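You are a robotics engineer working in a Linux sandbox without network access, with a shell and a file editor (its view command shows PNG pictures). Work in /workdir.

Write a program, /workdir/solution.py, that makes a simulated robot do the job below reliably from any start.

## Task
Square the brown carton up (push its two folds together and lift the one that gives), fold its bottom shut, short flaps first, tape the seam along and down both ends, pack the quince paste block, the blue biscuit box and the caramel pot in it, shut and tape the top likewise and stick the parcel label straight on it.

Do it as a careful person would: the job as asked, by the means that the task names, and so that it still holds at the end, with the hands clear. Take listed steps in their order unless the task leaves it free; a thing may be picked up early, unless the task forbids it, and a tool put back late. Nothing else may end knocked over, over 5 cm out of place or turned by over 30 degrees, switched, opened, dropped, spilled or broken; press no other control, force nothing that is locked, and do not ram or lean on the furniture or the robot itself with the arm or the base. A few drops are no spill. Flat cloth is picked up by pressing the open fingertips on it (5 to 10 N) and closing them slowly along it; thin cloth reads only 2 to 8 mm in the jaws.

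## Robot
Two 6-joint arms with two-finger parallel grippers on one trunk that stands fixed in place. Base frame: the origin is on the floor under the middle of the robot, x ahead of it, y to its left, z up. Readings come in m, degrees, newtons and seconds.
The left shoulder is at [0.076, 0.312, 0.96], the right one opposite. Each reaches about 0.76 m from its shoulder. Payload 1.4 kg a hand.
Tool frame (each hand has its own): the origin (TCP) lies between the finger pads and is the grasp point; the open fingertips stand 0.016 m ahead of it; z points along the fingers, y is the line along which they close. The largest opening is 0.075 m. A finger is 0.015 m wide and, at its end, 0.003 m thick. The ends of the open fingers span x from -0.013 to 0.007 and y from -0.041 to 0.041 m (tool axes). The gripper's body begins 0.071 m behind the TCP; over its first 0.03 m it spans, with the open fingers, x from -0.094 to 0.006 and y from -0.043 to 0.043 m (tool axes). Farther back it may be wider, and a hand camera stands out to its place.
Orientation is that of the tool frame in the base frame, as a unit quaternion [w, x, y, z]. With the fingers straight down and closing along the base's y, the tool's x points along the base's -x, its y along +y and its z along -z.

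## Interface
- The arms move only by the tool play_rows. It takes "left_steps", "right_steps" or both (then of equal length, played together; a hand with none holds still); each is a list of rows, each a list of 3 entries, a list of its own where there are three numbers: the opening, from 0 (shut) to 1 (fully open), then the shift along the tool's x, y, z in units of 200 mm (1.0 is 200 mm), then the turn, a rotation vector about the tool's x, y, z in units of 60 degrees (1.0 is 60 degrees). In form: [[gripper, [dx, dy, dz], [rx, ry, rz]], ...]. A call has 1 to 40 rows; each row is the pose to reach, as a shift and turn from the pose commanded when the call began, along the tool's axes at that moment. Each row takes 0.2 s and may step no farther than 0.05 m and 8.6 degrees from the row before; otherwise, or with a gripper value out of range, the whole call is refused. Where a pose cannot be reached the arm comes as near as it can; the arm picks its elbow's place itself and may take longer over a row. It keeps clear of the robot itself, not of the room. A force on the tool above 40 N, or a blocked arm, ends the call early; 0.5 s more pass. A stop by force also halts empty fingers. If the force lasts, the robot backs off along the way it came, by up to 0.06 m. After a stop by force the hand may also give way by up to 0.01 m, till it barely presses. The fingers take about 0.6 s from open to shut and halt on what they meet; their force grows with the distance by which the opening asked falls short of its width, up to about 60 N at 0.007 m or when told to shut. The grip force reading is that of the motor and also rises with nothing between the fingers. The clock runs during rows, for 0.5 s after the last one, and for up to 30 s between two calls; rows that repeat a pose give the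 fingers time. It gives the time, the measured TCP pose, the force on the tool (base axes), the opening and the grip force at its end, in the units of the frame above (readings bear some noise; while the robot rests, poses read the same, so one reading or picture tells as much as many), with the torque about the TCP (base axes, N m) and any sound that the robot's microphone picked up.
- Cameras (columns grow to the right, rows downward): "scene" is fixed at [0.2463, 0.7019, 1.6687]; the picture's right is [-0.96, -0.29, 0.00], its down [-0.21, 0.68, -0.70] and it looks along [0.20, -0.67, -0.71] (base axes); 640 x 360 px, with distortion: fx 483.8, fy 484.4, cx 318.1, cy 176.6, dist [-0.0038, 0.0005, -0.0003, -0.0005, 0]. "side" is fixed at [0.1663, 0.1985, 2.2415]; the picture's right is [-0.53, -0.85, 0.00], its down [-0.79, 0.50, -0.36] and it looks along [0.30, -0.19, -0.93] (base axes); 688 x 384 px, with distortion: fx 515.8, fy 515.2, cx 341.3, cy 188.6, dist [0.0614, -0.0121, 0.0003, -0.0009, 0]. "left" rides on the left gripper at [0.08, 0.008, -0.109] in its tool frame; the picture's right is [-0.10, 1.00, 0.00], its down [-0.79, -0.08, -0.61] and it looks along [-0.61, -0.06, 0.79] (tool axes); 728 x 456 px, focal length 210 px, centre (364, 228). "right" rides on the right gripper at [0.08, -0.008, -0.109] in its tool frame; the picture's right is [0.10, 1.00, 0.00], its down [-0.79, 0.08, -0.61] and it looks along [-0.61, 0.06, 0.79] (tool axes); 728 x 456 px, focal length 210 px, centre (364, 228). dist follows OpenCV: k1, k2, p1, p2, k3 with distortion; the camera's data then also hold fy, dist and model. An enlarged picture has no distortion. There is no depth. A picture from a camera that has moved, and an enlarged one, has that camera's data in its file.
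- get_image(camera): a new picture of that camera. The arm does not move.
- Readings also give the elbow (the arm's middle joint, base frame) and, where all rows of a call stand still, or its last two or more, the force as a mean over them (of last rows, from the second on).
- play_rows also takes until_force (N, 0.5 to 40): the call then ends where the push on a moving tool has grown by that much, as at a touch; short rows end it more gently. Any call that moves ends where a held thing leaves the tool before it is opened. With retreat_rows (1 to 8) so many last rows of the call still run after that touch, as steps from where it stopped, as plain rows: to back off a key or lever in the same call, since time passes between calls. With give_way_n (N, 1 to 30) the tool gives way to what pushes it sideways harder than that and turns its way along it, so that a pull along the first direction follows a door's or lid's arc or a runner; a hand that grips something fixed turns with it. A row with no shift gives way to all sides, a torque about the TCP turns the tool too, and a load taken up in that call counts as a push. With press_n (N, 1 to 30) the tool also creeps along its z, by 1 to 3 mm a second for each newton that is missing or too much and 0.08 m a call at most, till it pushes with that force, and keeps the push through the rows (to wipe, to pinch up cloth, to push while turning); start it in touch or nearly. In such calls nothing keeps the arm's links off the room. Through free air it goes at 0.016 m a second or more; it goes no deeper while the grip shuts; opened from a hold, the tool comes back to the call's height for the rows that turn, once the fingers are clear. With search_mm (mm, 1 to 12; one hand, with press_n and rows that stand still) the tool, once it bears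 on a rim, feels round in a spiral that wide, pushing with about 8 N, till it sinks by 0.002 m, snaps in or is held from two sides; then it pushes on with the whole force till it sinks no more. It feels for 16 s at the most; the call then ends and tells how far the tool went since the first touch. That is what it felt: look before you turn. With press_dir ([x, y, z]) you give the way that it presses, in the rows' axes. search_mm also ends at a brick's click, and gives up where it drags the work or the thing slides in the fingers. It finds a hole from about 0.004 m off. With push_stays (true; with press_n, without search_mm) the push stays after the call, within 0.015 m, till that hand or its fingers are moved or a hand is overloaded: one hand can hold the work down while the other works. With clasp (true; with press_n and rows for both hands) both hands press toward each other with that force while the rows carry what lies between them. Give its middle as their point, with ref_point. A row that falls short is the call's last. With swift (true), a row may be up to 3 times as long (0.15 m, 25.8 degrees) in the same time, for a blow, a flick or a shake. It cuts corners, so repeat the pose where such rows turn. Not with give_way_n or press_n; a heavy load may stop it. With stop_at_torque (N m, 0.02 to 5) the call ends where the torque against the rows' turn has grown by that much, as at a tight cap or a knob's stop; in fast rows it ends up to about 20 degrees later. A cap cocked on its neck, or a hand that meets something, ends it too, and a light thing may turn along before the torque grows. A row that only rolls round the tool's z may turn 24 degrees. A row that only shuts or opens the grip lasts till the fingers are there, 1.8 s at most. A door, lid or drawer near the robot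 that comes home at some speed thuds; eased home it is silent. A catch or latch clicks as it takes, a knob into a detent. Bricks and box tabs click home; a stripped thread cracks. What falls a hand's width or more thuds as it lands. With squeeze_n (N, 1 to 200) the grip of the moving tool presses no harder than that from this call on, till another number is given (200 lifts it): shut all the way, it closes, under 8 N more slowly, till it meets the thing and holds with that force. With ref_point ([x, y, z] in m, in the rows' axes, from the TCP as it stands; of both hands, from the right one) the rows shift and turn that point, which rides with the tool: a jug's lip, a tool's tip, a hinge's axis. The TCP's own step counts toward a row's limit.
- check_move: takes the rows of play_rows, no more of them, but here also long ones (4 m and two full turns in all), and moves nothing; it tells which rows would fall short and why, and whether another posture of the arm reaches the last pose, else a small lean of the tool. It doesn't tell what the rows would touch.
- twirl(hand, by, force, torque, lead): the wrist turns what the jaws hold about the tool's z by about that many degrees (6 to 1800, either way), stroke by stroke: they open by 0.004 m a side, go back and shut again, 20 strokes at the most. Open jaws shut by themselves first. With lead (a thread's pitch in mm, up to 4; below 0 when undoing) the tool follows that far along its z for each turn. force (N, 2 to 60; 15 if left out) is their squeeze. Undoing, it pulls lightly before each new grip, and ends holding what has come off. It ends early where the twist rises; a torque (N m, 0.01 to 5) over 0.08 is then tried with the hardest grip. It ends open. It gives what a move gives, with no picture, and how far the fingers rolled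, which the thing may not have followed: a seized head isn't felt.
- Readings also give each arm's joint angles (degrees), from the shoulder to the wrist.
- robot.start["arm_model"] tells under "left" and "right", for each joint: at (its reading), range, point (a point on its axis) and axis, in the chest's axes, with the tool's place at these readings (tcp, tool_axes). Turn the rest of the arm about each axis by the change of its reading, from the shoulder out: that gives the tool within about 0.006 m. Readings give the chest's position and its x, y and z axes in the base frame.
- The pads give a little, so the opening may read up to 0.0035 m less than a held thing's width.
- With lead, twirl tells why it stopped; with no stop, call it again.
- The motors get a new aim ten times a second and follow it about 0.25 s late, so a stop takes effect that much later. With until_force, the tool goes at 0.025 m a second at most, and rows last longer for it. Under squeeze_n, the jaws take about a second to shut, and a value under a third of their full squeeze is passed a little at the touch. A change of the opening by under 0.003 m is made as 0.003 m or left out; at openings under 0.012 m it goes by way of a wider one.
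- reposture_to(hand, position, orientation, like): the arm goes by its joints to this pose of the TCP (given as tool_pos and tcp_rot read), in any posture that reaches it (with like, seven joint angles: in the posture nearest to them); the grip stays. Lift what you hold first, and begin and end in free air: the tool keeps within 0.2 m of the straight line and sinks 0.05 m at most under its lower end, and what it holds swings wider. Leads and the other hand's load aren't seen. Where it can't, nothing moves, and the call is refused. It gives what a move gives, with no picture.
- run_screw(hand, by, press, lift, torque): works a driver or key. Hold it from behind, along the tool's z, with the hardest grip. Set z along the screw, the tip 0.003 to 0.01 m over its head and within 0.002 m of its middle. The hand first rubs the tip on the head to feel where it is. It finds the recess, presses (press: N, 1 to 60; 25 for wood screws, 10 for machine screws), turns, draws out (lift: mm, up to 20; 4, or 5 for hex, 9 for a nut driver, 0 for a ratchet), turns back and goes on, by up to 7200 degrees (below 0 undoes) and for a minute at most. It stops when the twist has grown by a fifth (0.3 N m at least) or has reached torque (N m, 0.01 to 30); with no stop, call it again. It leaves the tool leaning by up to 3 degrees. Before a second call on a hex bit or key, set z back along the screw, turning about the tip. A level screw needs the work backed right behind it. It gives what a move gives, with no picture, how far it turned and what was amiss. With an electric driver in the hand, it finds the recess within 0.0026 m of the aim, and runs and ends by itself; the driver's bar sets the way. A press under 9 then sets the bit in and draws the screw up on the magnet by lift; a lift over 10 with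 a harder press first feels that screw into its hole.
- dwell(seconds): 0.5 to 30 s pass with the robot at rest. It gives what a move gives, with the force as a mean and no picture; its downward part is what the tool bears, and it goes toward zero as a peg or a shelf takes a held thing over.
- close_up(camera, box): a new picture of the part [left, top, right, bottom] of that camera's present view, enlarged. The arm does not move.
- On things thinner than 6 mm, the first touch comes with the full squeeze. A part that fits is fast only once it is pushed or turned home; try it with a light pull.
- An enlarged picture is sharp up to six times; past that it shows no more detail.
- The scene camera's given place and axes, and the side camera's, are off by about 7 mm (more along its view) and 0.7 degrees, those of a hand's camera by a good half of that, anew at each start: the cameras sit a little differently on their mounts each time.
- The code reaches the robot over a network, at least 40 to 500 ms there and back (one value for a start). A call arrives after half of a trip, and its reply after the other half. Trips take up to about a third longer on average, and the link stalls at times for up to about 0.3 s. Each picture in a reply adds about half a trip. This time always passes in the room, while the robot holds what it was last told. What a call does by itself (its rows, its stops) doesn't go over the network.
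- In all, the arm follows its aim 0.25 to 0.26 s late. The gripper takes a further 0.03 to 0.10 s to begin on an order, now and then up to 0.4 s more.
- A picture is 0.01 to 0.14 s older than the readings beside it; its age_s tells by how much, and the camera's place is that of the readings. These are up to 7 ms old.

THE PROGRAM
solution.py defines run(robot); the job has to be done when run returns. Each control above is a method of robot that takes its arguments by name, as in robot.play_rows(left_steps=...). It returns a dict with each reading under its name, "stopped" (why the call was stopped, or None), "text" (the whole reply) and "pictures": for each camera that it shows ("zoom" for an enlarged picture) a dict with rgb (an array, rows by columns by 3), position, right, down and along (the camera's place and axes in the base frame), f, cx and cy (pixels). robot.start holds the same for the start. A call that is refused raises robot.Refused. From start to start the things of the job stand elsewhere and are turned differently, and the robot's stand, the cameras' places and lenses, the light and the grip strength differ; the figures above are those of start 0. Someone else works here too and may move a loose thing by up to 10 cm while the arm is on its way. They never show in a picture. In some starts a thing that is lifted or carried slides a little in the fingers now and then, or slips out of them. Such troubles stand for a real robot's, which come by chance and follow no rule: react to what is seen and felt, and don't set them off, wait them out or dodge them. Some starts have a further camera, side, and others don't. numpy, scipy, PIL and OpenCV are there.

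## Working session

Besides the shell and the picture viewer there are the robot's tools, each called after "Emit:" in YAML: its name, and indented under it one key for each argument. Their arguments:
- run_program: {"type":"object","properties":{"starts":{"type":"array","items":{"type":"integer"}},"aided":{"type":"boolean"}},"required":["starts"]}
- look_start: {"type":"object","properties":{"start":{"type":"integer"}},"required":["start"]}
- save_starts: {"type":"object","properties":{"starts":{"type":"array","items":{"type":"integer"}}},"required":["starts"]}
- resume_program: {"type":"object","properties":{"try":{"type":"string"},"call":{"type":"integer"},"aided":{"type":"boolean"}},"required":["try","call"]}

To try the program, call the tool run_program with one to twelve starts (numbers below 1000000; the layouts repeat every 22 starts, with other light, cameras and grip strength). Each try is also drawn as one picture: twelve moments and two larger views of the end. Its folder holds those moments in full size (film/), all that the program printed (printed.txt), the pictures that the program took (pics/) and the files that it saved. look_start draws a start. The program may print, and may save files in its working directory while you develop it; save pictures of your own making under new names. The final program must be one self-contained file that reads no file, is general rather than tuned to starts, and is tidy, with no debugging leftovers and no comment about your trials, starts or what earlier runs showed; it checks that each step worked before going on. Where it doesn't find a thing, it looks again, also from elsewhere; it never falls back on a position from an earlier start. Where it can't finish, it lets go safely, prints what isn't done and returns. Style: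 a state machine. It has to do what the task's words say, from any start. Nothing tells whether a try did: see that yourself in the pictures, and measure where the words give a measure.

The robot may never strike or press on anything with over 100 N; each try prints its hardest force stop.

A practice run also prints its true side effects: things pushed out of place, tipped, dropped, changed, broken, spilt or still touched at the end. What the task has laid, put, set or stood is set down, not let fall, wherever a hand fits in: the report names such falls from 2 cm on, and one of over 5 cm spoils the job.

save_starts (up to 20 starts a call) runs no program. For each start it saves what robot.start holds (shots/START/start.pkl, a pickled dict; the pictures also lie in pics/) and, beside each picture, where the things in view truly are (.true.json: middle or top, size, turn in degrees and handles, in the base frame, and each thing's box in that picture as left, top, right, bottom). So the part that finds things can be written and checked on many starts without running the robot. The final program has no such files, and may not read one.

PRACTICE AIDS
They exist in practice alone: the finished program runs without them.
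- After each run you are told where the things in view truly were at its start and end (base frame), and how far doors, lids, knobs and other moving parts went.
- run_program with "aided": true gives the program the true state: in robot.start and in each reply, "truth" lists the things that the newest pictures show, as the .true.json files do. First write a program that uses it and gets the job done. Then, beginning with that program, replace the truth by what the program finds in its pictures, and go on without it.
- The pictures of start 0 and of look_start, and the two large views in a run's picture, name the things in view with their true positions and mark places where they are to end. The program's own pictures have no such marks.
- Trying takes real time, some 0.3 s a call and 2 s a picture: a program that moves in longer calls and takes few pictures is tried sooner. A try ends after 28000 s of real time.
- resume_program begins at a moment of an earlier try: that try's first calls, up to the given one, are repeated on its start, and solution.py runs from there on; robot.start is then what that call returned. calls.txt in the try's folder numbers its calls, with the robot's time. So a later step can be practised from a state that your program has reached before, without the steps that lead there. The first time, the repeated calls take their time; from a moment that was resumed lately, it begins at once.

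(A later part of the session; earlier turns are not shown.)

```bash
cd /workdir; ls dev; wc -l dev/*.py
```

```text
base.py
cam.py
devtools.py
e1.py
e2.py
e3.py
e4.py
e5.py
e6.py
mk.py
model.py
off.py
rig0.py
test_kin.py
  165 dev/base.py
   29 dev/cam.py
  121 dev/devtools.py
   19 dev/e1.py
   29 dev/e2.py
    9 dev/e3.py
   16 dev/e4.py
   30 dev/e5.py
   19 dev/e6.py
   20 dev/mk.py
   30 dev/model.py
   36 dev/off.py
   91 dev/rig0.py
   13 dev/test_kin.py
  627 total
```

```bash
cd /workdir/dev; cat base.py cam.py model.py rig0.py devtools.py mk.py
```

```text
import math

import cv2
import numpy as np
from scipy.optimize import least_squares
from scipy.spatial.transform import Rotation

# ---------------------------------------------------------------- geometry

X, Y, Z = np.eye(3)
HANDS = ("left", "right")


def vec(*a):
    return np.array(a, float)


def unit(v):
    v = np.asarray(v, float)
    return v / np.linalg.norm(v)


def rot(axis, degrees):
    return Rotation.from_rotvec(unit(axis) * math.radians(degrees)).as_matrix()


def rotvec(R):
    return Rotation.from_matrix(R).as_rotvec()


def angle_between(A, B):
    return math.degrees(np.linalg.norm(rotvec(A[:3, :3].T @ B[:3, :3])))


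def pose(p=(0, 0, 0), R=None):
    T = np.eye(4)
    T[:3, 3] = p
    if R is not None:
        T[:3, :3] = R
    return T


def inv(T):
    return pose(-T[:3, :3].T @ T[:3, 3], T[:3, :3].T)


def apply(T, p):
    return np.asarray(p, float) @ T[:3, :3].T + T[:3, 3]


def shifted(T, d):
    return pose(T[:3, 3] + d, T[:3, :3])


def turned(T, axis, degrees, about):
    R = rot(axis, degrees)
    return pose(about + R @ (T[:3, 3] - about), R @ T[:3, :3])


def blend(A, B, s):
    R = A[:3, :3] @ Rotation.from_rotvec(s * rotvec(A[:3, :3].T @ B[:3, :3])).as_matrix()
    return pose(A[:3, 3] + s * (B[:3, 3] - A[:3, 3]), R)


def aim(z, x):
    """Tool axes with the fingers along z and the camera side as near to x as can be."""
    z = unit(z)
    x = unit(x - np.dot(x, z) * z)
    return np.column_stack([x, np.cross(z, x), z])


def wrap(a, period=360.0):
    return (a + period / 2) % period - period / 2


def heading(v):
    return math.degrees(math.atan2(v[1], v[0]))


def toward(degrees):
    return vec(math.cos(math.radians(degrees)), math.sin(math.radians(degrees)), 0)


# ---------------------------------------------------------------- arm kinematics

LIMITS = np.array([[-148, 173], [-88, 118], [2, 175], [-88, 88], [2, 178], [-118, 118]], float)
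UPPER_ARM = 0.264
FOREARM = (0.245, 0.06)
WRIST_LINK = 0.074
WRIST_IN_TOOL = vec(-0.044, 0, -0.1663)
TOOL_AT_ZERO = np.column_stack([-Z, Y, X])


def side_of(hand):
    return 1 if hand == "left" else -1


def arm_base(hand):
    return vec(0.06, 0.3 * side_of(hand), 0.96)


def arm_points(hand, q):
    """Shoulder, elbow, wrist joint, wrist centre and tool pose at joint angles q."""
    s = side_of(hand)
    R = rot(Z, -s * q[0])
    shoulder = arm_base(hand) + R @ vec(0.02, 0, 0)
    R = R @ rot(Y, q[1])
    elbow = shoulder + R @ vec(0, 0, UPPER_ARM)
    R = R @ rot(Y, q[2] - 90)
    joint = elbow + R @ vec(FOREARM[0], 0, FOREARM[1])
    R = R @ rot(Y, q[3])
    wrist = joint + R @ vec(WRIST_LINK, 0, 0)
    R = R @ rot(Z, s * (q[4] - 90)) @ rot(X, -s * q[5]) @ TOOL_AT_ZERO
    return shoulder, elbow, joint, wrist, pose(wrist - R @ WRIST_IN_TOOL, R)


def forward(hand, q):
    return arm_points(hand, q)[4]


def inverse(hand, T):
    """Joint angles for a tool pose, and the room in degrees left to the nearest limit."""
    s = side_of(hand)
    w = apply(T, WRIST_IN_TOOL) - arm_base(hand)
    yaw = math.atan2(w[1], w[0])
    c, n = math.cos(yaw), math.sin(yaw)
    M = np.array([[c, n, 0], [-n, c, 0], [0, 0, 1]]) @ T[:3, :3] @ TOOL_AT_ZERO.T
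    pitch = math.atan2(-M[2, 0], M[0, 0])
    swing = math.asin(max(-1.0, min(1.0, M[1, 0])))
    roll = math.atan2(-M[1, 2], M[1, 1])
    r = math.hypot(w[0], w[1]) - 0.02 - WRIST_LINK * math.cos(pitch)
    h = w[2] + WRIST_LINK * math.sin(pitch)
    fore, d = math.hypot(*FOREARM), math.hypot(r, h)
    bend = (d * d - UPPER_ARM ** 2 - fore ** 2) / (2 * UPPER_ARM * fore)
    over = max(0.0, bend - 0.97) * 300
    bend = math.acos(max(-1.0, min(1.0, bend)))
    q2 = math.atan2(r, h) - math.atan2(fore * math.sin(bend), UPPER_ARM + fore * math.cos(bend))
    q3 = bend + math.atan2(FOREARM[1], FOREARM[0])
    q = np.degrees([-s * yaw, q2, q3, pitch - q2 - q3 + math.pi / 2, s * swing + math.pi / 2, -s * roll])
    q[3] = wrap(q[3])
    room = float(np.min(np.minimum(q - LIMITS[:, 0], LIMITS[:, 1] - q)))
    return q, min(room, q[2] - 25 - over)


def room(hand, T):
    return inverse(hand, T)[1]


def jacobian(hand, q, point):
    """Speed and spin of a point of the tool (tool frame) for each joint, per radian."""
    T = forward(hand, q)
    J = np.zeros((6, 6))
    for i in range(6):
        S = forward(hand, q + 0.01 * np.eye(6)[i])
        J[:, i] = np.r_[apply(S, point) - apply(T, point), rotvec(S[:3, :3] @ T[:3, :3].T)] / math.radians(0.01)
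    return J


STIFFNESS = vec(80, 80, 80, 10, 10, 10)


def pushing(hand, T, force, point=(0, 0, 0.016)):
    """The command that makes the soft arm rest at T while its point pushes with this force."""
    q = inverse(hand, T)[0]
    return forward(hand, q + np.degrees(jacobian(hand, q, point)[:3].T @ force / STIFFNESS))

# ---------------------------------------------------------------- pictures


class View:
    """A picture with its camera's place; maps between pixels and the base frame."""

    def __init__(self, picture):
        self.rgb = np.ascontiguousarray(picture["rgb"])
        axes = np.column_stack([picture["right"], picture["down"], picture["along"]])
        self.T = pose(picture["position"], Rotation.from_matrix(axes).as_matrix())
        self.f = vec(picture["f"], picture.get("fy", picture["f"]))
        self.c = vec(picture["cx"], picture["cy"]) - 0.5
        dist = picture.get("dist")
        if dist is not None:
            K = np.array([[self.f[0], 0, self.c[0]], [0, self.f[1], self.c[1]], [0, 0, 1]])
            self.rgb = cv2.undistort(self.rgb, K, np.asarray(dist, float))

    def project(self, p, T=None):
        q = apply(inv(self.T if T is None else T), p)
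        return q[..., :2] / np.maximum(q[..., 2:], 1e-3) * self.f + self.c

    def ray(self, uv):
        n = (np.asarray(uv, float) - self.c) / self.f
        return np.concatenate([n, np.ones(n.shape[:-1] + (1,))], -1) @ self.T[:3, :3].T

    def on_level(self, uv, z):
        d = self.ray(uv)
        return self.T[:3, 3] + d * ((z - self.T[2, 3]) / d[..., 2:])

# ---------------------------------------------------------------- the carton
# Carton frame: origin in the middle of the squared tube, x from bottom to top, y from the right
# wall to the left one, z from the front wall (which lies on the table at first) to the back one.

TABLE = 0.74
LONG, SHORT, HIGH, CARD = 0.21, 0.14, 0.101, 0.0035
FLAP, SLOT = 0.071, 0.004
WALLS = ("front", "left", "back", "right")
FLAPS = [(wall, end) for end in ("bottom", "top") for wall in WALLS]


def wall_frame(wall, square=90.0):
    """Middle of a wall's inner face, its direction round the tube, its outward normal and its length."""
    a = math.radians(square)
    up = vec(0, -math.cos(a), math.sin(a))
    foot = vec(0, 0, -SHORT / 2)
    if wall in ("front", "back"):
        return (foot, Y, -Z, LONG) if wall == "front" else (foot + SHORT * up, Y, Z, LONG)
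    s = 1 if wall == "left" else -1
    return foot + s * LONG / 2 * Y + SHORT / 2 * up, up, s * vec(0, math.sin(a), math.cos(a)), SHORT


def flap_frame(wall, end, angle, square=90.0):
    """Middle of a flap's hinge, the hinge's direction, the way to its edge, its outer normal and its width."""
    middle, along, out, length = wall_frame(wall, square)
    axis = X if end == "top" else -X
    hinge = middle + out * CARD / 2 + axis * (HIGH / 2 - (0 if length == LONG else 0.004))
    c, s = math.cos(math.radians(angle)), math.sin(math.radians(angle))
    return hinge, along, c * axis - s * out, c * out + s * axis, length - 2 * SLOT

# ---------------------------------------------------------------- moving the arms


class Rig:
    """Both arms, moved by poses in the base frame."""

    def __init__(self, robot):
        self.robot = robot
        self.now = {}
        self.note(robot.start)
        self.cmd = {h: self.tool(h) for h in HANDS}
        self.grip = {h: min(1.0, self.now[h + "_opening"] / 0.075) for h in HANDS}

    def note(self, reply):
        self.now.update({k: v for k, v in reply.items() if k != "pictures"})
        return reply

    def joints(self, hand):
        return np.delete(self.now[hand + "_joint angles"], 2)

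    def tool(self, hand):
        return pose(self.now[hand + "_tool_pos"], forward(hand, self.joints(hand))[:3, :3])

    def force(self, hand):
        return np.array(self.now[hand + "_wrist_force"], float)

    def opening(self, hand):
        return self.now[hand + "_opening"]

    def play(self, paths, grips=None, **options):
        """Plays one pose a row for each hand; returns why it was stopped, or None."""
        count = max(len(p) for p in paths.values())
        paths = {h: list(p) + [p[-1]] * (count - len(p)) for h, p in paths.items()}
        g = {}
        for h in paths:
            v = (grips or {}).get(h, self.grip[h])
            v = list(v) if np.ndim(v) else [v]
            g[h] = v + [v[-1]] * (count - len(v))
        for first in range(0, count, 40):
            steps = {}
            for h, path in paths.items():
                back = inv(self.cmd[h])
                rows = []
                for T, grip in zip(path[first:first + 40], g[h][first:first + 40]):
                    D = back @ T
                    rows.append([float(grip), (D[:3, 3] / 0.2).tolist(), (rotvec(D[:3, :3]) / math.radians(60)).tolist()])
                steps[h + "_steps"] = rows
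            reply = self.note(self.robot.play_rows(**steps, **options))
            last = min(first + 40, count) - 1
            for h in paths:
                self.grip[h] = g[h][last]
                lost = reply["stopped"] or any(k.startswith(h + " hand out of reach") for k in reply)
                self.cmd[h] = self.tool(h) if lost or "press_n" in options or "give_way_n" in options else paths[h][last]
            if reply["stopped"]:
                return reply["stopped"]
        return None

    def line(self, hand, *targets, step=0.03, turn=7.0):
        path, A = [], self.cmd[hand]
        for B in targets:
            n = max(1, math.ceil(max(np.linalg.norm(B[:3, 3] - A[:3, 3]) / step, angle_between(A, B) / turn)))
            path += [blend(A, B, (i + 1) / n) for i in range(n)]
            A = B
        return path

    def swing(self, hand, *targets, step=0.04, turn=7.5):
        path, a = [], inverse(hand, self.cmd[hand])[0]
        for B in targets:
            b = inverse(hand, B)[0]
            fine = [forward(hand, a + (b - a) * s) for s in np.linspace(0, 1, 41)]
            cost = np.cumsum([0] + [max(np.linalg.norm(P[:3, 3] - Q[:3, 3]) / step, angle_between(P, Q) / turn) for P, Q in zip(fine, fine[1:])])
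            n = max(1, math.ceil(cost[-1]))
            path += [forward(hand, a + (b - a) * s) for s in np.interp(np.linspace(0, cost[-1], n + 1)[1:], cost, np.linspace(0, 1, 41))]
            a = b
        return path

    def move(self, hand, *targets, grip=None, step=0.03, turn=7.0, **options):
        return self.play({hand: self.line(hand, *targets, step=step, turn=turn)}, None if grip is None else {hand: grip}, **options)

    def travel(self, hand, *targets, grip=None):
        return self.play({hand: self.swing(hand, *targets)}, None if grip is None else {hand: grip})

    def set_grip(self, hand, grip, rows=1, **options):
        return self.play({hand: [self.cmd[hand]] * rows}, {hand: grip}, **options)

    def look(self, camera):
        return View(self.note(self.robot.get_image(camera=camera))["pictures"][camera])

    def zoom(self, camera, box):
        return View(self.note(self.robot.close_up(camera=camera, box=[float(b) for b in box]))["pictures"]["zoom"])

# ---------------------------------------------------------------- DEV ONLY
import pickle, base64, copy, traceback, time
from PIL import Image
np.set_printoptions(precision=4, suppress=True, linewidth=200)


class Spy:
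    def __init__(self, robot, n):
        self._r = robot; self.n = n; self.start = robot.start; self.Refused = robot.Refused; self.verbose = False; self.last = None
    def __getattr__(self, name):
        f = getattr(self._r, name)
        def g(**k):
            r = f(**k); self.n += 1; self.last = r
            extra = [l for l in r['text'].split('\n') if not any(l.startswith(p) for p in ('t:', 'left_', 'right_', 'chest', 'taken', 'left joints allow', 'right joints allow', 'stops so far')) and 'times; it has' not in l]
            if extra and name != 'check_move': print('   [call %d %s]' % (self.n, name), ' | '.join(extra)[:260])
            return r
        return g


SAVED = {}
def mark(rig, name, extra=None):
    SAVED[name] = pickle.dumps(dict(n=rig.robot.n, rig={k: v for k, v in rig.__dict__.items() if k != 'robot'}, extra=extra))
    pickle.dump(SAVED, open('marks.pkl', 'wb'))
    print('MARK', name, 'call', rig.robot.n, 't', rig.now.get('t'))

def begin(robot):
    st = pickle.loads(base64.b64decode(RESUME)) if RESUME else None
    rig = Rig.__new__(Rig)
    spy = Spy(robot, st['n'] if st else 0)
    if st:
        rig.__dict__.update(st['rig']); rig.robot = spy
    else:
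        rig.__init__(spy)
    return rig, (st['extra'] if st else None)

def save(view, name):
    Image.fromarray(view.rgb).save(name + '.png'); pickle.dump(dict(T=view.T, f=view.f, c=view.c), open(name + '.pkl', 'wb'))

def status(rig, tag='', hands=HANDS):
    out = []
    for h in hands:
        T = rig.tool(h); C = rig.cmd[h]
        out.append('%s p%s e%s %.1fd F%s o%.1f' % (h[0].upper(), fm(T[:3, 3] * 1000), fm((T[:3, 3] - C[:3, 3]) * 1000), angle_between(T, C), fm(rig.force(h)), rig.opening(h) * 1000))
    print(tag, ' | '.join(out))

def fm(v, d=0):
    return '(' + ','.join(('%.' + str(d) + 'f') % a for a in v) + ')'

def zoom_at(rig, camera, p, half, name=None):
    if camera in HANDS:
        v = rig.__dict__.setdefault('_hv', {}).get(camera)
        if v is None:
            w = rig.look(camera); v = rig._hv[camera] = (inv(rig.tool(camera)) @ w.T, w.f, w.c, w.rgb.shape)
        T = rig.tool(camera) @ v[0]
    else:
        v = rig.__dict__.setdefault('_hv', {}).get(camera)
        if v is None:
            w = rig.look(camera); v = rig._hv[camera] = (w.T, w.f, w.c, w.rgb.shape)
        T = v[0]
    q = apply(inv(T), p); uv = q[:2] / q[2] * v[1] + v[2]; r = half / q[2] * v[1][0]
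    H, W = v[3][:2]
    box = [max(0, uv[0] - r * W / H), max(0, uv[1] - r), min(W, uv[0] + r * W / H), min(H, uv[1] + r)]
    z = rig.zoom(camera, box)
    if name: save(z, name)
    return z

def truth(rig):
    return {t['name']: t for t in rig.now.get('truth') or []}

def true_carton(th, square=None):
    if not isinstance(th, dict): th = truth(th)
    for n in ('left', 'right', 'back'):
        t = th.get(f'brown carton {n} wall')
        if t: square = t['now'] if n != 'back' else 180 - t['now']
    if square is None: square = 90
    A, B, fl = [], [], {}
    for n, t in th.items():
        w = n.split()
        if n == 'brown carton': A.append(vec(0, 0, -0.07175)); B.append(t['centre'])
        elif n.endswith('wall'):
            m, _, o, _ = wall_frame(w[2], square); A.append(m + o * CARD / 2); B.append(t['centre'])
        elif n.endswith('flap'):
            h, _, d, _, _ = flap_frame(w[2], w[3], t['now'], square); A += [h, h + d * FLAP / 2]; B += [t['pivot'], t['centre']]; fl[w[2], w[3]] = t['now']
    A, B = np.array(A), np.array(B)
    if len(A) < 3: return None, square, fl
    R = Rotation.align_vectors(B - B.mean(0), A - A.mean(0))[0].as_matrix()
    T = pose(B.mean(0) - R @ A.mean(0), R)
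    true_carton.res = np.abs(apply(T, A) - B).max()
    return T, square, fl

def show_truth(rig, tag=''):
    T, sq, fl = true_carton(rig)
    if T is None: print(tag, 'T: ?'); return
    print(tag, 'T: sq%.1f' % sq, ' '.join('%s%s=%.0f' % (k[0][0], k[1][0], v) for k, v in sorted(fl.items()) if abs(v) > 0.9), 'p' + fm(T[:3, 3] * 1000), 'x' + fm(T[:3, 0], 2), 'y' + fm(T[:3, 1], 2))

def view_pose(hand, target, direction, dist, floor=0.80):
    best = None
    for roll in range(0, 360, 10):
        for off in (0, 10, 20, 28):
            for sw in (-30, -15, 0, 15, 30):
                d = rot(X, sw) @ rot(Y, -off) @ Z
                d0 = unit(direction)
                A = aim(d0, rot(d0, roll) @ unit(np.cross(d0, vec(0.3, 0.5, 0.2))))
                R = A @ aim(d, X).T
                T = pose(vec(*target) - d0 * dist - R @ vec(0.08, 0, -0.109), R)
                low = min(apply(T, p)[2] for p in [(0, .045, .016), (0, -.045, .016), (-.094, .045, -.07), (-.094, -.045, -.07), (0.1, 0, -0.11)])
                s = min(room(hand, T), 15) - abs(sw) * 0.1 - max(0, floor - low) * 2000
                if best is None or s > best[0]: best = (s, T)
    return best

LOG = []
def log(rig, tag=''):
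    LOG.append(dict(tag=tag, cmd=copy.deepcopy(rig.cmd), now={k: v for k, v in rig.now.items() if k != 'text'}))
    pickle.dump(LOG, open('log.pkl', 'wb'))
def tip(p, R): return pose(vec(*p) - R @ vec(0.003, 0, 0.016), R)
def wall(rig):
    th=truth(rig)
    for n in ('left','right'):
        if f'brown carton {n} wall' in th: return th[f'brown carton {n} wall']['now']
    return 180-th['brown carton back wall']['now']
import sys, pickle, base64, glob, os
exp=sys.argv[1]; res=''
if len(sys.argv)>2:
    run=glob.glob(f'/workdir/runs/{int(sys.argv[2]):03d}_*')[0]
    m=pickle.load(open(run+'/marks.pkl','rb'))[sys.argv[3]]
    res=base64.b64encode(m).decode()
    import re
    class U(pickle.Unpickler):
        def find_class(s,mod,name):
            try: return super().find_class(mod,name)
            except Exception: return type(name,(),{})
    import io
    print('try',os.path.basename(run),'call',U(io.BytesIO(m)).load()['n'])
os.chdir('/workdir/dev')
src=open(exp).read()
parts=['base.py','cam.py','model.py','rig0.py']
if src.startswith('#parts'): parts=src.split('\n')[0].split()[1:]
s=''.join(open(p).read() for p in parts)+open('devtools.py').read()+f'\nRESUME={res!r}\n'+src
compile(s,'solution.py','exec')
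open('/workdir/solution.py','w').write(s)
```

```bash
cd /workdir/dev; cat e5.py e6.py off.py; cat ../mont.py; ls ../runs; ls ../runs/014_start13
```

```text
def wall(rig):
    th=truth(rig)
    for n in ('left','right'):
        if f'brown carton {n} wall' in th: return th[f'brown carton {n} wall']['now']
def run(robot):
    rig,_=begin(robot)
    rig.play({'left':rig.line('left',shifted(rig.tool('left'),0.01*Y+0.05*Z)),'right':rig.line('right',shifted(rig.tool('right'),-0.01*Y+0.05*Z))})
    for tl,tr,wl,wr in [(30,36,0,0.012),(36,45,0,0.008),(25,45,0,0.012)]:
        rig.look('side'); th=truth(rig); b=th['brown carton left wall']; ax=-vec(*b['axis']); ax[2]=0; ey=np.cross(Z,ax)
        lf=vec(*b['centre'])+0.07*ey; lf[2]=0.74; rf=lf-0.35*ey
        RL=aim(-math.tan(math.radians(tl))*ey-Z,-ax); RR=aim(math.tan(math.radians(tr))*ey-Z,-ax)
        pl=vec(0,0.003+wl/2,0.016); pr=vec(0,-0.003-wr/2,0.016)
        L=pose(lf+0.003*ey-RL@pl,RL); R=pose(rf-0.010*ey-RR@pr,RR)
        rig.play({'left':rig.line('left',shifted(L,0.015*ey+0.03*Z),shifted(L,0.015*ey-0.008*Z)),'right':rig.line('right',shifted(R,-0.015*ey+0.03*Z),shifted(R,-0.015*ey-0.008*Z))},{'left':wl/0.075,'right':wr/0.075})
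        rig.play({'left':rig.line('left',shifted(L,-0.012*ey-0.012*Z),step=0.005),'right':rig.line('right',shifted(R,0.012*ey-0.012*Z),step=0.005)})
        L=rig.tool('left'); R=rig.tool('right'); status(rig)
        out=[]
        for F in (8,14,20,26,31,36):
            rig.play({'left':rig.line('left',pushing('left',L,-F*ey-5*Z),step=0.008),'right':rig.line('right',pushing('right',R,F*ey-4*Z),step=0.008)})
            out.append((wall(rig),round((apply(rig.tool('left'),pl)[2]-0.74)*1000),round((apply(rig.tool('right'),pr)[2]-0.74)*1000)))
            if F==14: zoom_at(rig,'right',rf,0.03,'r%d'%tl); zoom_at(rig,'left',lf,0.03,'l%d'%tl)
            if wall(rig)>5 or abs(rig.force('right')[1])<F/2: break
        status(rig)
        if wall(rig)<5:
          for dz in (0.0,0.01):
            rig.play({'right':rig.line('right',pushing('right',shifted(R,dz*Z),34*ey+2*Z),step=0.008)}); out.append((wall(rig),round((apply(rig.tool('right'),pr)[2]-0.74)*1000)))
        print(tl,tr,out); status(rig); show_truth(rig)
        if wall(rig)>5: break
        rig.play({'left':rig.line('left',shifted(L,0.01*ey),shifted(L,0.015*ey+0.03*Z)),'right':rig.line('right',shifted(R,-0.012*ey),shifted(R,-0.015*ey+0.03*Z))})
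    save(rig.look('side'),'s')
def run(robot):
    rig,_=begin(robot); rig.robot.n=20
    rig.grip={'left':0,'right':0.16}
    L=rig.tool('left'); R=rig.tool('right')
    rig.look('side'); C=true_carton(rig)[0]; ey=C[:3,1]; hinge=apply(C,(0,-0.105,-0.07)); RR=R[:3,:3]
    def at(a,r=0.125): return pose(hinge+r*(-math.cos(math.radians(a))*ey+math.sin(math.radians(a))*Z)-0.004*ey-RR@vec(0,0.009,0.016),RR)
    for F,dz in ((8,0.002),(14,0.008),(14,0.016),(14,0.026),(12,0.04),(8,0.06)):
        rig.play({'left':rig.line('left',pushing('left',L,-F*ey-4*Z),step=0.008),'right':rig.line('right',pushing('right',shifted(R,dz*Z+(0.14-math.sqrt(0.14**2-dz**2))*ey),F*ey+0.5*Z),step=0.008)})
        status(rig,str((F,wall(rig),round(true_carton(rig)[0][2,1],3))),['right'])
    rig.move('left',shifted(L,-0.006*ey-0.012*Z))
    for a in (45,60,75,90,100):
        rig.move('right',at(a,0.135),step=0.008); status(rig,'a%d w%.1f'%(a,wall(rig)),['right'])
    show_truth(rig); mark(rig,'sq')
    for a in (90,105,120):
        if a>90:
            rig.move('right',at(wall(rig),0.08),at(a,0.09),at(a+10,0.09),step=0.008)
        w=wall(rig); status(rig,'a%d w%.1f'%(a,w))
        rig.move('right',at(w-15,0.11),at(w-35,0.09),at(15,0.09),step=0.008); w1=wall(rig); rig.note(rig.robot.dwell(seconds=5)); print('  released',w,w1,wall(rig)); show_truth(rig)
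    save(rig.look('side'),'s')
import os,pickle,json,glob
_d=os.path.dirname(os.path.abspath(__file__))
for p in ['base.py','cam.py','model.py','devtools.py']: exec(open(_d+'/'+p).read())
from PIL import Image
np.set_printoptions(precision=4,suppress=True,linewidth=200)
def start(i): return pickle.load(open(f'/workdir/shots/{i}/start.pkl','rb'))
def true0(i):
    th={}
    for f in glob.glob(f'/workdir/shots/{i}/pics/*.true.json')+glob.glob(f'/workdir/shots/{i%22}/pics/*.true.json')+glob.glob(f'/workdir/shots/{i%22+22}/pics/*.true.json'):
        for t in json.load(open(f))['things']: th.setdefault(t['name'],t)
    return th
def rundir(n): return glob.glob(f'/workdir/runs/{int(n):03d}_*')[0]
def loadv(n,name):
    b=rundir(n)+'/'+name
    v=View.__new__(View); v.__dict__.update(pickle.load(open(b+'.pkl','rb'))); v.rgb=np.array(Image.open(b+'.png').convert('RGB')); return v
def loadp(path):
    d=json.load(open(path.replace('.png','.json'))); d['rgb']=np.array(Image.open(path).convert('RGB')); return View(d)
def ortho(v,origin,ex,ey,xr,yr,res,grid=0.02):
    """image columns along ex, rows along -ey"""
    xs=np.arange(xr[0],xr[1],res); ys=np.arange(yr[1],yr[0],-res)
    P=np.asarray(origin)+xs[None,:,None]*ex+ys[:,None,None]*ey
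    uv=v.project(P).astype('f4'); im=cv2.remap(v.rgb,uv[...,0],uv[...,1],cv2.INTER_LINEAR)
    im=np.clip((im/255.)**0.7*255*1.15,0,255).astype('u1')
    if grid:
        for g in np.arange(math.ceil(xr[0]/grid),xr[1]/grid):
            c=int(round((g*grid-xr[0])/res))
            if c<im.shape[1]: im[::5,c]=(255,255,0); cv2.putText(im,'%d'%round(g*grid*1000),(c+1,10),0,0.35,(255,255,255),1)
        for g in np.arange(math.ceil(yr[0]/grid),yr[1]/grid):
            r=int(round((yr[1]-g*grid)/res))
            if r<im.shape[0]: im[r,::5]=(255,255,0); cv2.putText(im,'%d'%round(g*grid*1000),(1,r-1),0,0.35,(255,255,255),1)
    return im
def put(ims,cols=2,out='/tmp/m.png'):
    h=max(i.shape[0] for i in ims); w=max(i.shape[1] for i in ims)
    W=np.zeros((h*((len(ims)+cols-1)//cols),w*cols,3),'u1')
    for j,i in enumerate(ims): W[(j//cols)*h:(j//cols)*h+i.shape[0],(j%cols)*w:(j%cols)*w+i.shape[1]]=i if i.ndim==3 else i[...,None]
    Image.fromarray(W).save(out)
import sys
from PIL import Image, ImageDraw
def mont(files,out,cols=3,size=None):
    ims=[Image.open(f).convert('RGB') for f in files]
    if size: ims=[im.resize((size,int(size*im.size[1]/im.size[0]))) for im in ims]
    w=max(i.size[0] for i in ims); h=max(i.size[1] for i in ims)
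    W=Image.new('RGB',(w*cols,h*((len(ims)+cols-1)//cols)))
    for j,im in enumerate(ims):
        W.paste(im,((j%cols)*w,(j//cols)*h))
        ImageDraw.Draw(W).text(((j%cols)*w+3,(j//cols)*h+3),files[j].split('/')[-1],fill=(255,255,0))
    W.save(out)
if __name__=='__main__':
    a=sys.argv[1:]
    cols=3; size=None; out='/tmp/m.png'
    while a[0].startswith('-'):
        if a[0]=='-c': cols=int(a[1])
        if a[0]=='-s': size=int(a[1])
        if a[0]=='-o': out=a[1]
        a=a[2:]
    mont(a,out,cols,size)
003_start12
004_start13
005_start13
006_start13
007_start13
008_start13
009_start13
010_start13
011_start13
012_start13
013_start13
014_start13
calls.txt
film
film.png
marks.pkl
pics
printed.txt
s.pkl
s.png
solution.py
```

View /workdir/start0/pics/000_scene.png

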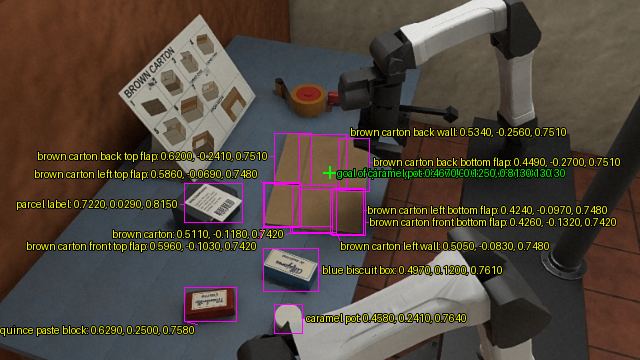

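```bash
cd /workdir; cat > /tmp/a.py <<'E'
exec(open('/workdir/dev/off.py').read().replace("os.path.dirname(os.path.abspath(__file__))","'/workdir/dev'"))
import pprint
seen=set()
for f in sorted(glob.glob('/workdir/runs/*/pics/*.true.json'))+sorted(glob.glob('/workdir/shots/13/pics/*.true.json')):
    for t in json.load(open(f))['things']:
        if t['name'] not in seen and not 'flap' in t['name'] and not 'wall' in t['name']:
            seen.add(t['name']); print(f[-40:],t)
E
python3 /tmp/a.py; ls runs/00[3-6]*/ ; cat dev/e2.py | head -40
```

```text
workdir/shots/13/pics/000_left.true.json {'name': 'brown carton', 'centre': [0.475, -0.08, 0.742], 'size': [0.21, 0.101, 0.004], 'yaw': -90.0, 'tilt': 0, 'foot_top_z': [0.74, 0.743], 'box': [174, 191, 275, 234]}
workdir/shots/13/pics/000_left.true.json {'name': 'quince paste block', 'centre': [0.361, 0.182, 0.758], 'size': [0.1, 0.052, 0.036], 'yaw': -178.0, 'tilt': 0, 'foot_top_z': [0.74, 0.776], 'box': [314, 119, 359, 194]}
workdir/shots/13/pics/000_left.true.json {'name': 'brown carton inside', 'top': [0.43, -0.08, 0.813], 'size': [0.198, 0.128], 'yaw': -90.0}
workdir/shots/13/pics/000_left.true.json {'name': 'blue biscuit box', 'centre': [0.61, 0.275, 0.761], 'size': [0.11, 0.05, 0.042], 'yaw': -114.0, 'tilt': 0, 'foot_top_z': [0.74, 0.782], 'box': [366, 245, 420, 283]}
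workdir/shots/13/pics/000_left.true.json {'name': 'caramel pot', 'centre': [0.45, 0.358, 0.764], 'size': [0.054, 0.054, 0.048], 'yaw': 125.0, 'tilt': 0, 'foot_top_z': [0.74, 0.788], 'box': [427, 188, 466, 227]}
workdir/shots/13/pics/000_left.true.json {'name': 'parcel label', 'centre': [0.665, 0.11, 0.815], 'size': [0.076, 0.114, 0.0], 'yaw': -90.0, 'tilt': 0, 'foot_top_z': [0.814, 0.816], 'box': [310, 285, 339, 312]}
runs/003_start12/:
calls.txt
film
film.png
pics
printed.txt
solution.py
z_card.png
z_cardA.png
z_cardB.png
z_cardC.png
z_cardD.png
z_carton.png
z_carton2.png
z_carton3.png
z_gun.png
z_label.png

runs/004_start13/:
calls.txt
film
film.png
h0.pkl
h0.png
h1.pkl
h1.png
hz0.pkl
hz0.png
pics
printed.txt
sc0.pkl
sc0.png
scene_gun.pkl
scene_gun.png
scene_gun2.pkl
scene_gun2.png
side_gun.pkl
side_gun.png
solution.py

runs/005_start13/:
calls.txt
film
film.png
h0.pkl
h0.png
h1.pkl
h1.png
h2.pkl
h2.png
h3.pkl
h3.png
h4.pkl
h4.png
h5.pkl
h5.png
hz0.pkl
hz0.png
hz1.pkl
hz1.png
hz2.pkl
hz2.png
hz3.pkl
hz3.png
hz4.pkl
hz4.png
hz5.pkl
hz5.png
pics
printed.txt
sc0.pkl
sc0.png
sc1.pkl
sc1.png
sc2.pkl
sc2.png
sc3.pkl
sc3.png
sc4.pkl
sc4.png
sc5.pkl
sc5.png
solution.py

runs/006_start13/:
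a_l.pkl
a_l.png
a_r.pkl
a_r.png
a_s.pkl
a_s.png
b_s.pkl
b_s.png
c20.pkl
c20.png
c90.pkl
c90.png
calls.txt
d.pkl
d.png
film
film.png
marks.pkl
pics
printed.txt
solution.py
def tip(p,R): return pose(vec(*p)-R@vec(0.003,0,0.016),R)
def run(robot):
    rig,_=begin(robot)
    D=aim((0,0,-1),-X)
    P=tip((0.475,-0.22,0.752),D)
    rig.travel('right',shifted(P,0.05*Z))
    rig.move('right',shifted(P,-0.015*Z),step=0.01); status(rig,'press',['right'])
    rig.move('right',shifted(P,vec(-0.02,0.09,-0.015)),step=0.01); status(rig,'drag',['right']); show_truth(rig)
    rig.move('right',shifted(rig.cmd['right'],0.1*Z))
    rig.look('scene'); c=truth(rig)['brown carton']; show_truth(rig)
    cx=c['centre'][0]; yl=c['centre'][1]+0.105; yh=yl-0.21; yr=yh-0.14
    RL=aim((0.15,-0.25,-1),-Y); RR=aim((0,0.35,-1),Y)
    L=tip((cx,yl+0.012,0.741),RL); R=tip((cx,yr-0.015,0.741),RR)
    rig.play({'left':rig.swing('left',shifted(L,0.12*Z),shifted(L,0.03*Z)),'right':rig.swing('right',shifted(R,0.12*Z),shifted(R,0.03*Z))},{'left':0.75,'right':0.75})
    rig.play({'left':rig.line('left',shifted(L,-0.012*Z),step=0.01),'right':rig.line('right',shifted(R,-0.01*Z),step=0.01)}); status(rig,'down')
    mark(rig,'down')
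    rig.play({'left':[shifted(L,-0.008*Z-0.015*Y)],'right':[shifted(R,-0.006*Z+0.015*Y)]}); status(rig,'in')
    for i in range(1,4):
        rig.play({'right':[shifted(R,-0.004*Z+(0.015+0.008*i)*Y)]}); status(rig,'push%d'%i); show_truth(rig)
    save(rig.look('right'),'b_r')
    for a in (5,12,25,45,70,90):
        p=(cx,yh-0.12*math.cos(math.radians(a))+0.006,0.741+0.12*math.sin(math.radians(a)))
        rig.move('right',tip(p,RR),step=0.01); status(rig,'a%d'%a); show_truth(rig)
        if a in (25,90): save(rig.look('side'),'c%d'%a)
    mark(rig,'up')
    rig.move('right',shifted(rig.cmd['right'],vec(0,-0.1,0.0)),step=0.01); show_truth(rig)
    for i in range(2):
        rig.note(rig.robot.dwell(seconds=3)); show_truth(rig)
    save(rig.look('side'),'d')
```

```bash
cd /workdir; grep -h -o "red tape gun.\{0,400\}" runs/*/printed.txt | head -3; cat runs/005_start13/solution.py | tail -25; python3 mont.py -c 2 -s 728 runs/005_start13/hz0.png runs/005_start13/hz2.png runs/005_start13/hz3.png runs/005_start13/hz4.png
```

```text
red tape gun', 'centre': [0.514, -0.466, 0.769], 'size': [0.307, 0.125, 0.058], 'yaw': 10.0, 'tilt': 0, 'foot_top_z': [0.74, 0.798], 'handles': [[0.425, -0.499, 0.769]]} None ['brown carton', 'quince paste block', 'brown carton inside', 'blue biscuit box', 'caramel pot', 'parcel label', 'red tape gun', 'brown carton right wall', 'brown carton left bottom flap', 'brown carton right top flap', 'brown carton rig
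                low = min(apply(T, p)[2] for p in [(0, .045, .016), (0, -.045, .016), (-.094, .045, -.07), (-.094, -.045, -.07), (0.1, 0, -0.11)])
                s = min(room(hand, T), 15) - abs(sw) * 0.1 - max(0, floor - low) * 2000
                if best is None or s > best[0]: best = (s, T)
    return best

RESUME=''
def run(robot):
    rig,_=begin(robot)
    k=0
    for tgt,d,dist,half in [((0.53,-0.46,0.77),(0.2,0,-1),0.33,0.17),
                  ((0.64,-0.48,0.77),(0.5,0,-1),0.26,0.07),
                  ((0.62,-0.47,0.77),(0.5,-0.7,-0.6),0.26,0.09),
                  ((0.62,-0.47,0.77),(0.7,0.5,-0.6),0.26,0.09),
                  ((0.48,-0.47,0.77),(0.2,-0.8,-0.6),0.26,0.12),
                  ((0.48,-0.47,0.77),(0.3,0.8,-0.6),0.26,0.12),
                  ]:
        s,T=view_pose('right',tgt,d,dist,0.83); print(s,inverse('right',T))
        if s<0: continue
        rig.travel('right',pose((0.42,-0.4,0.98),aim((0.5,0,-1),-X)),T); status(rig,str(k),['right'])
        save(rig.look('right'),f'h{k}')
        zoom_at(rig,'right',vec(*tgt),half,f'hz{k}')
        try: zoom_at(rig,'scene',apply(T,vec(-0.02,0,-0.1)),0.16,f'sc{k}')
        except Exception as e: print(e)
        k+=1
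    print(truth(rig).get('red tape gun'),truth(rig).get('carton leaflet'),list(truth(rig)))
```

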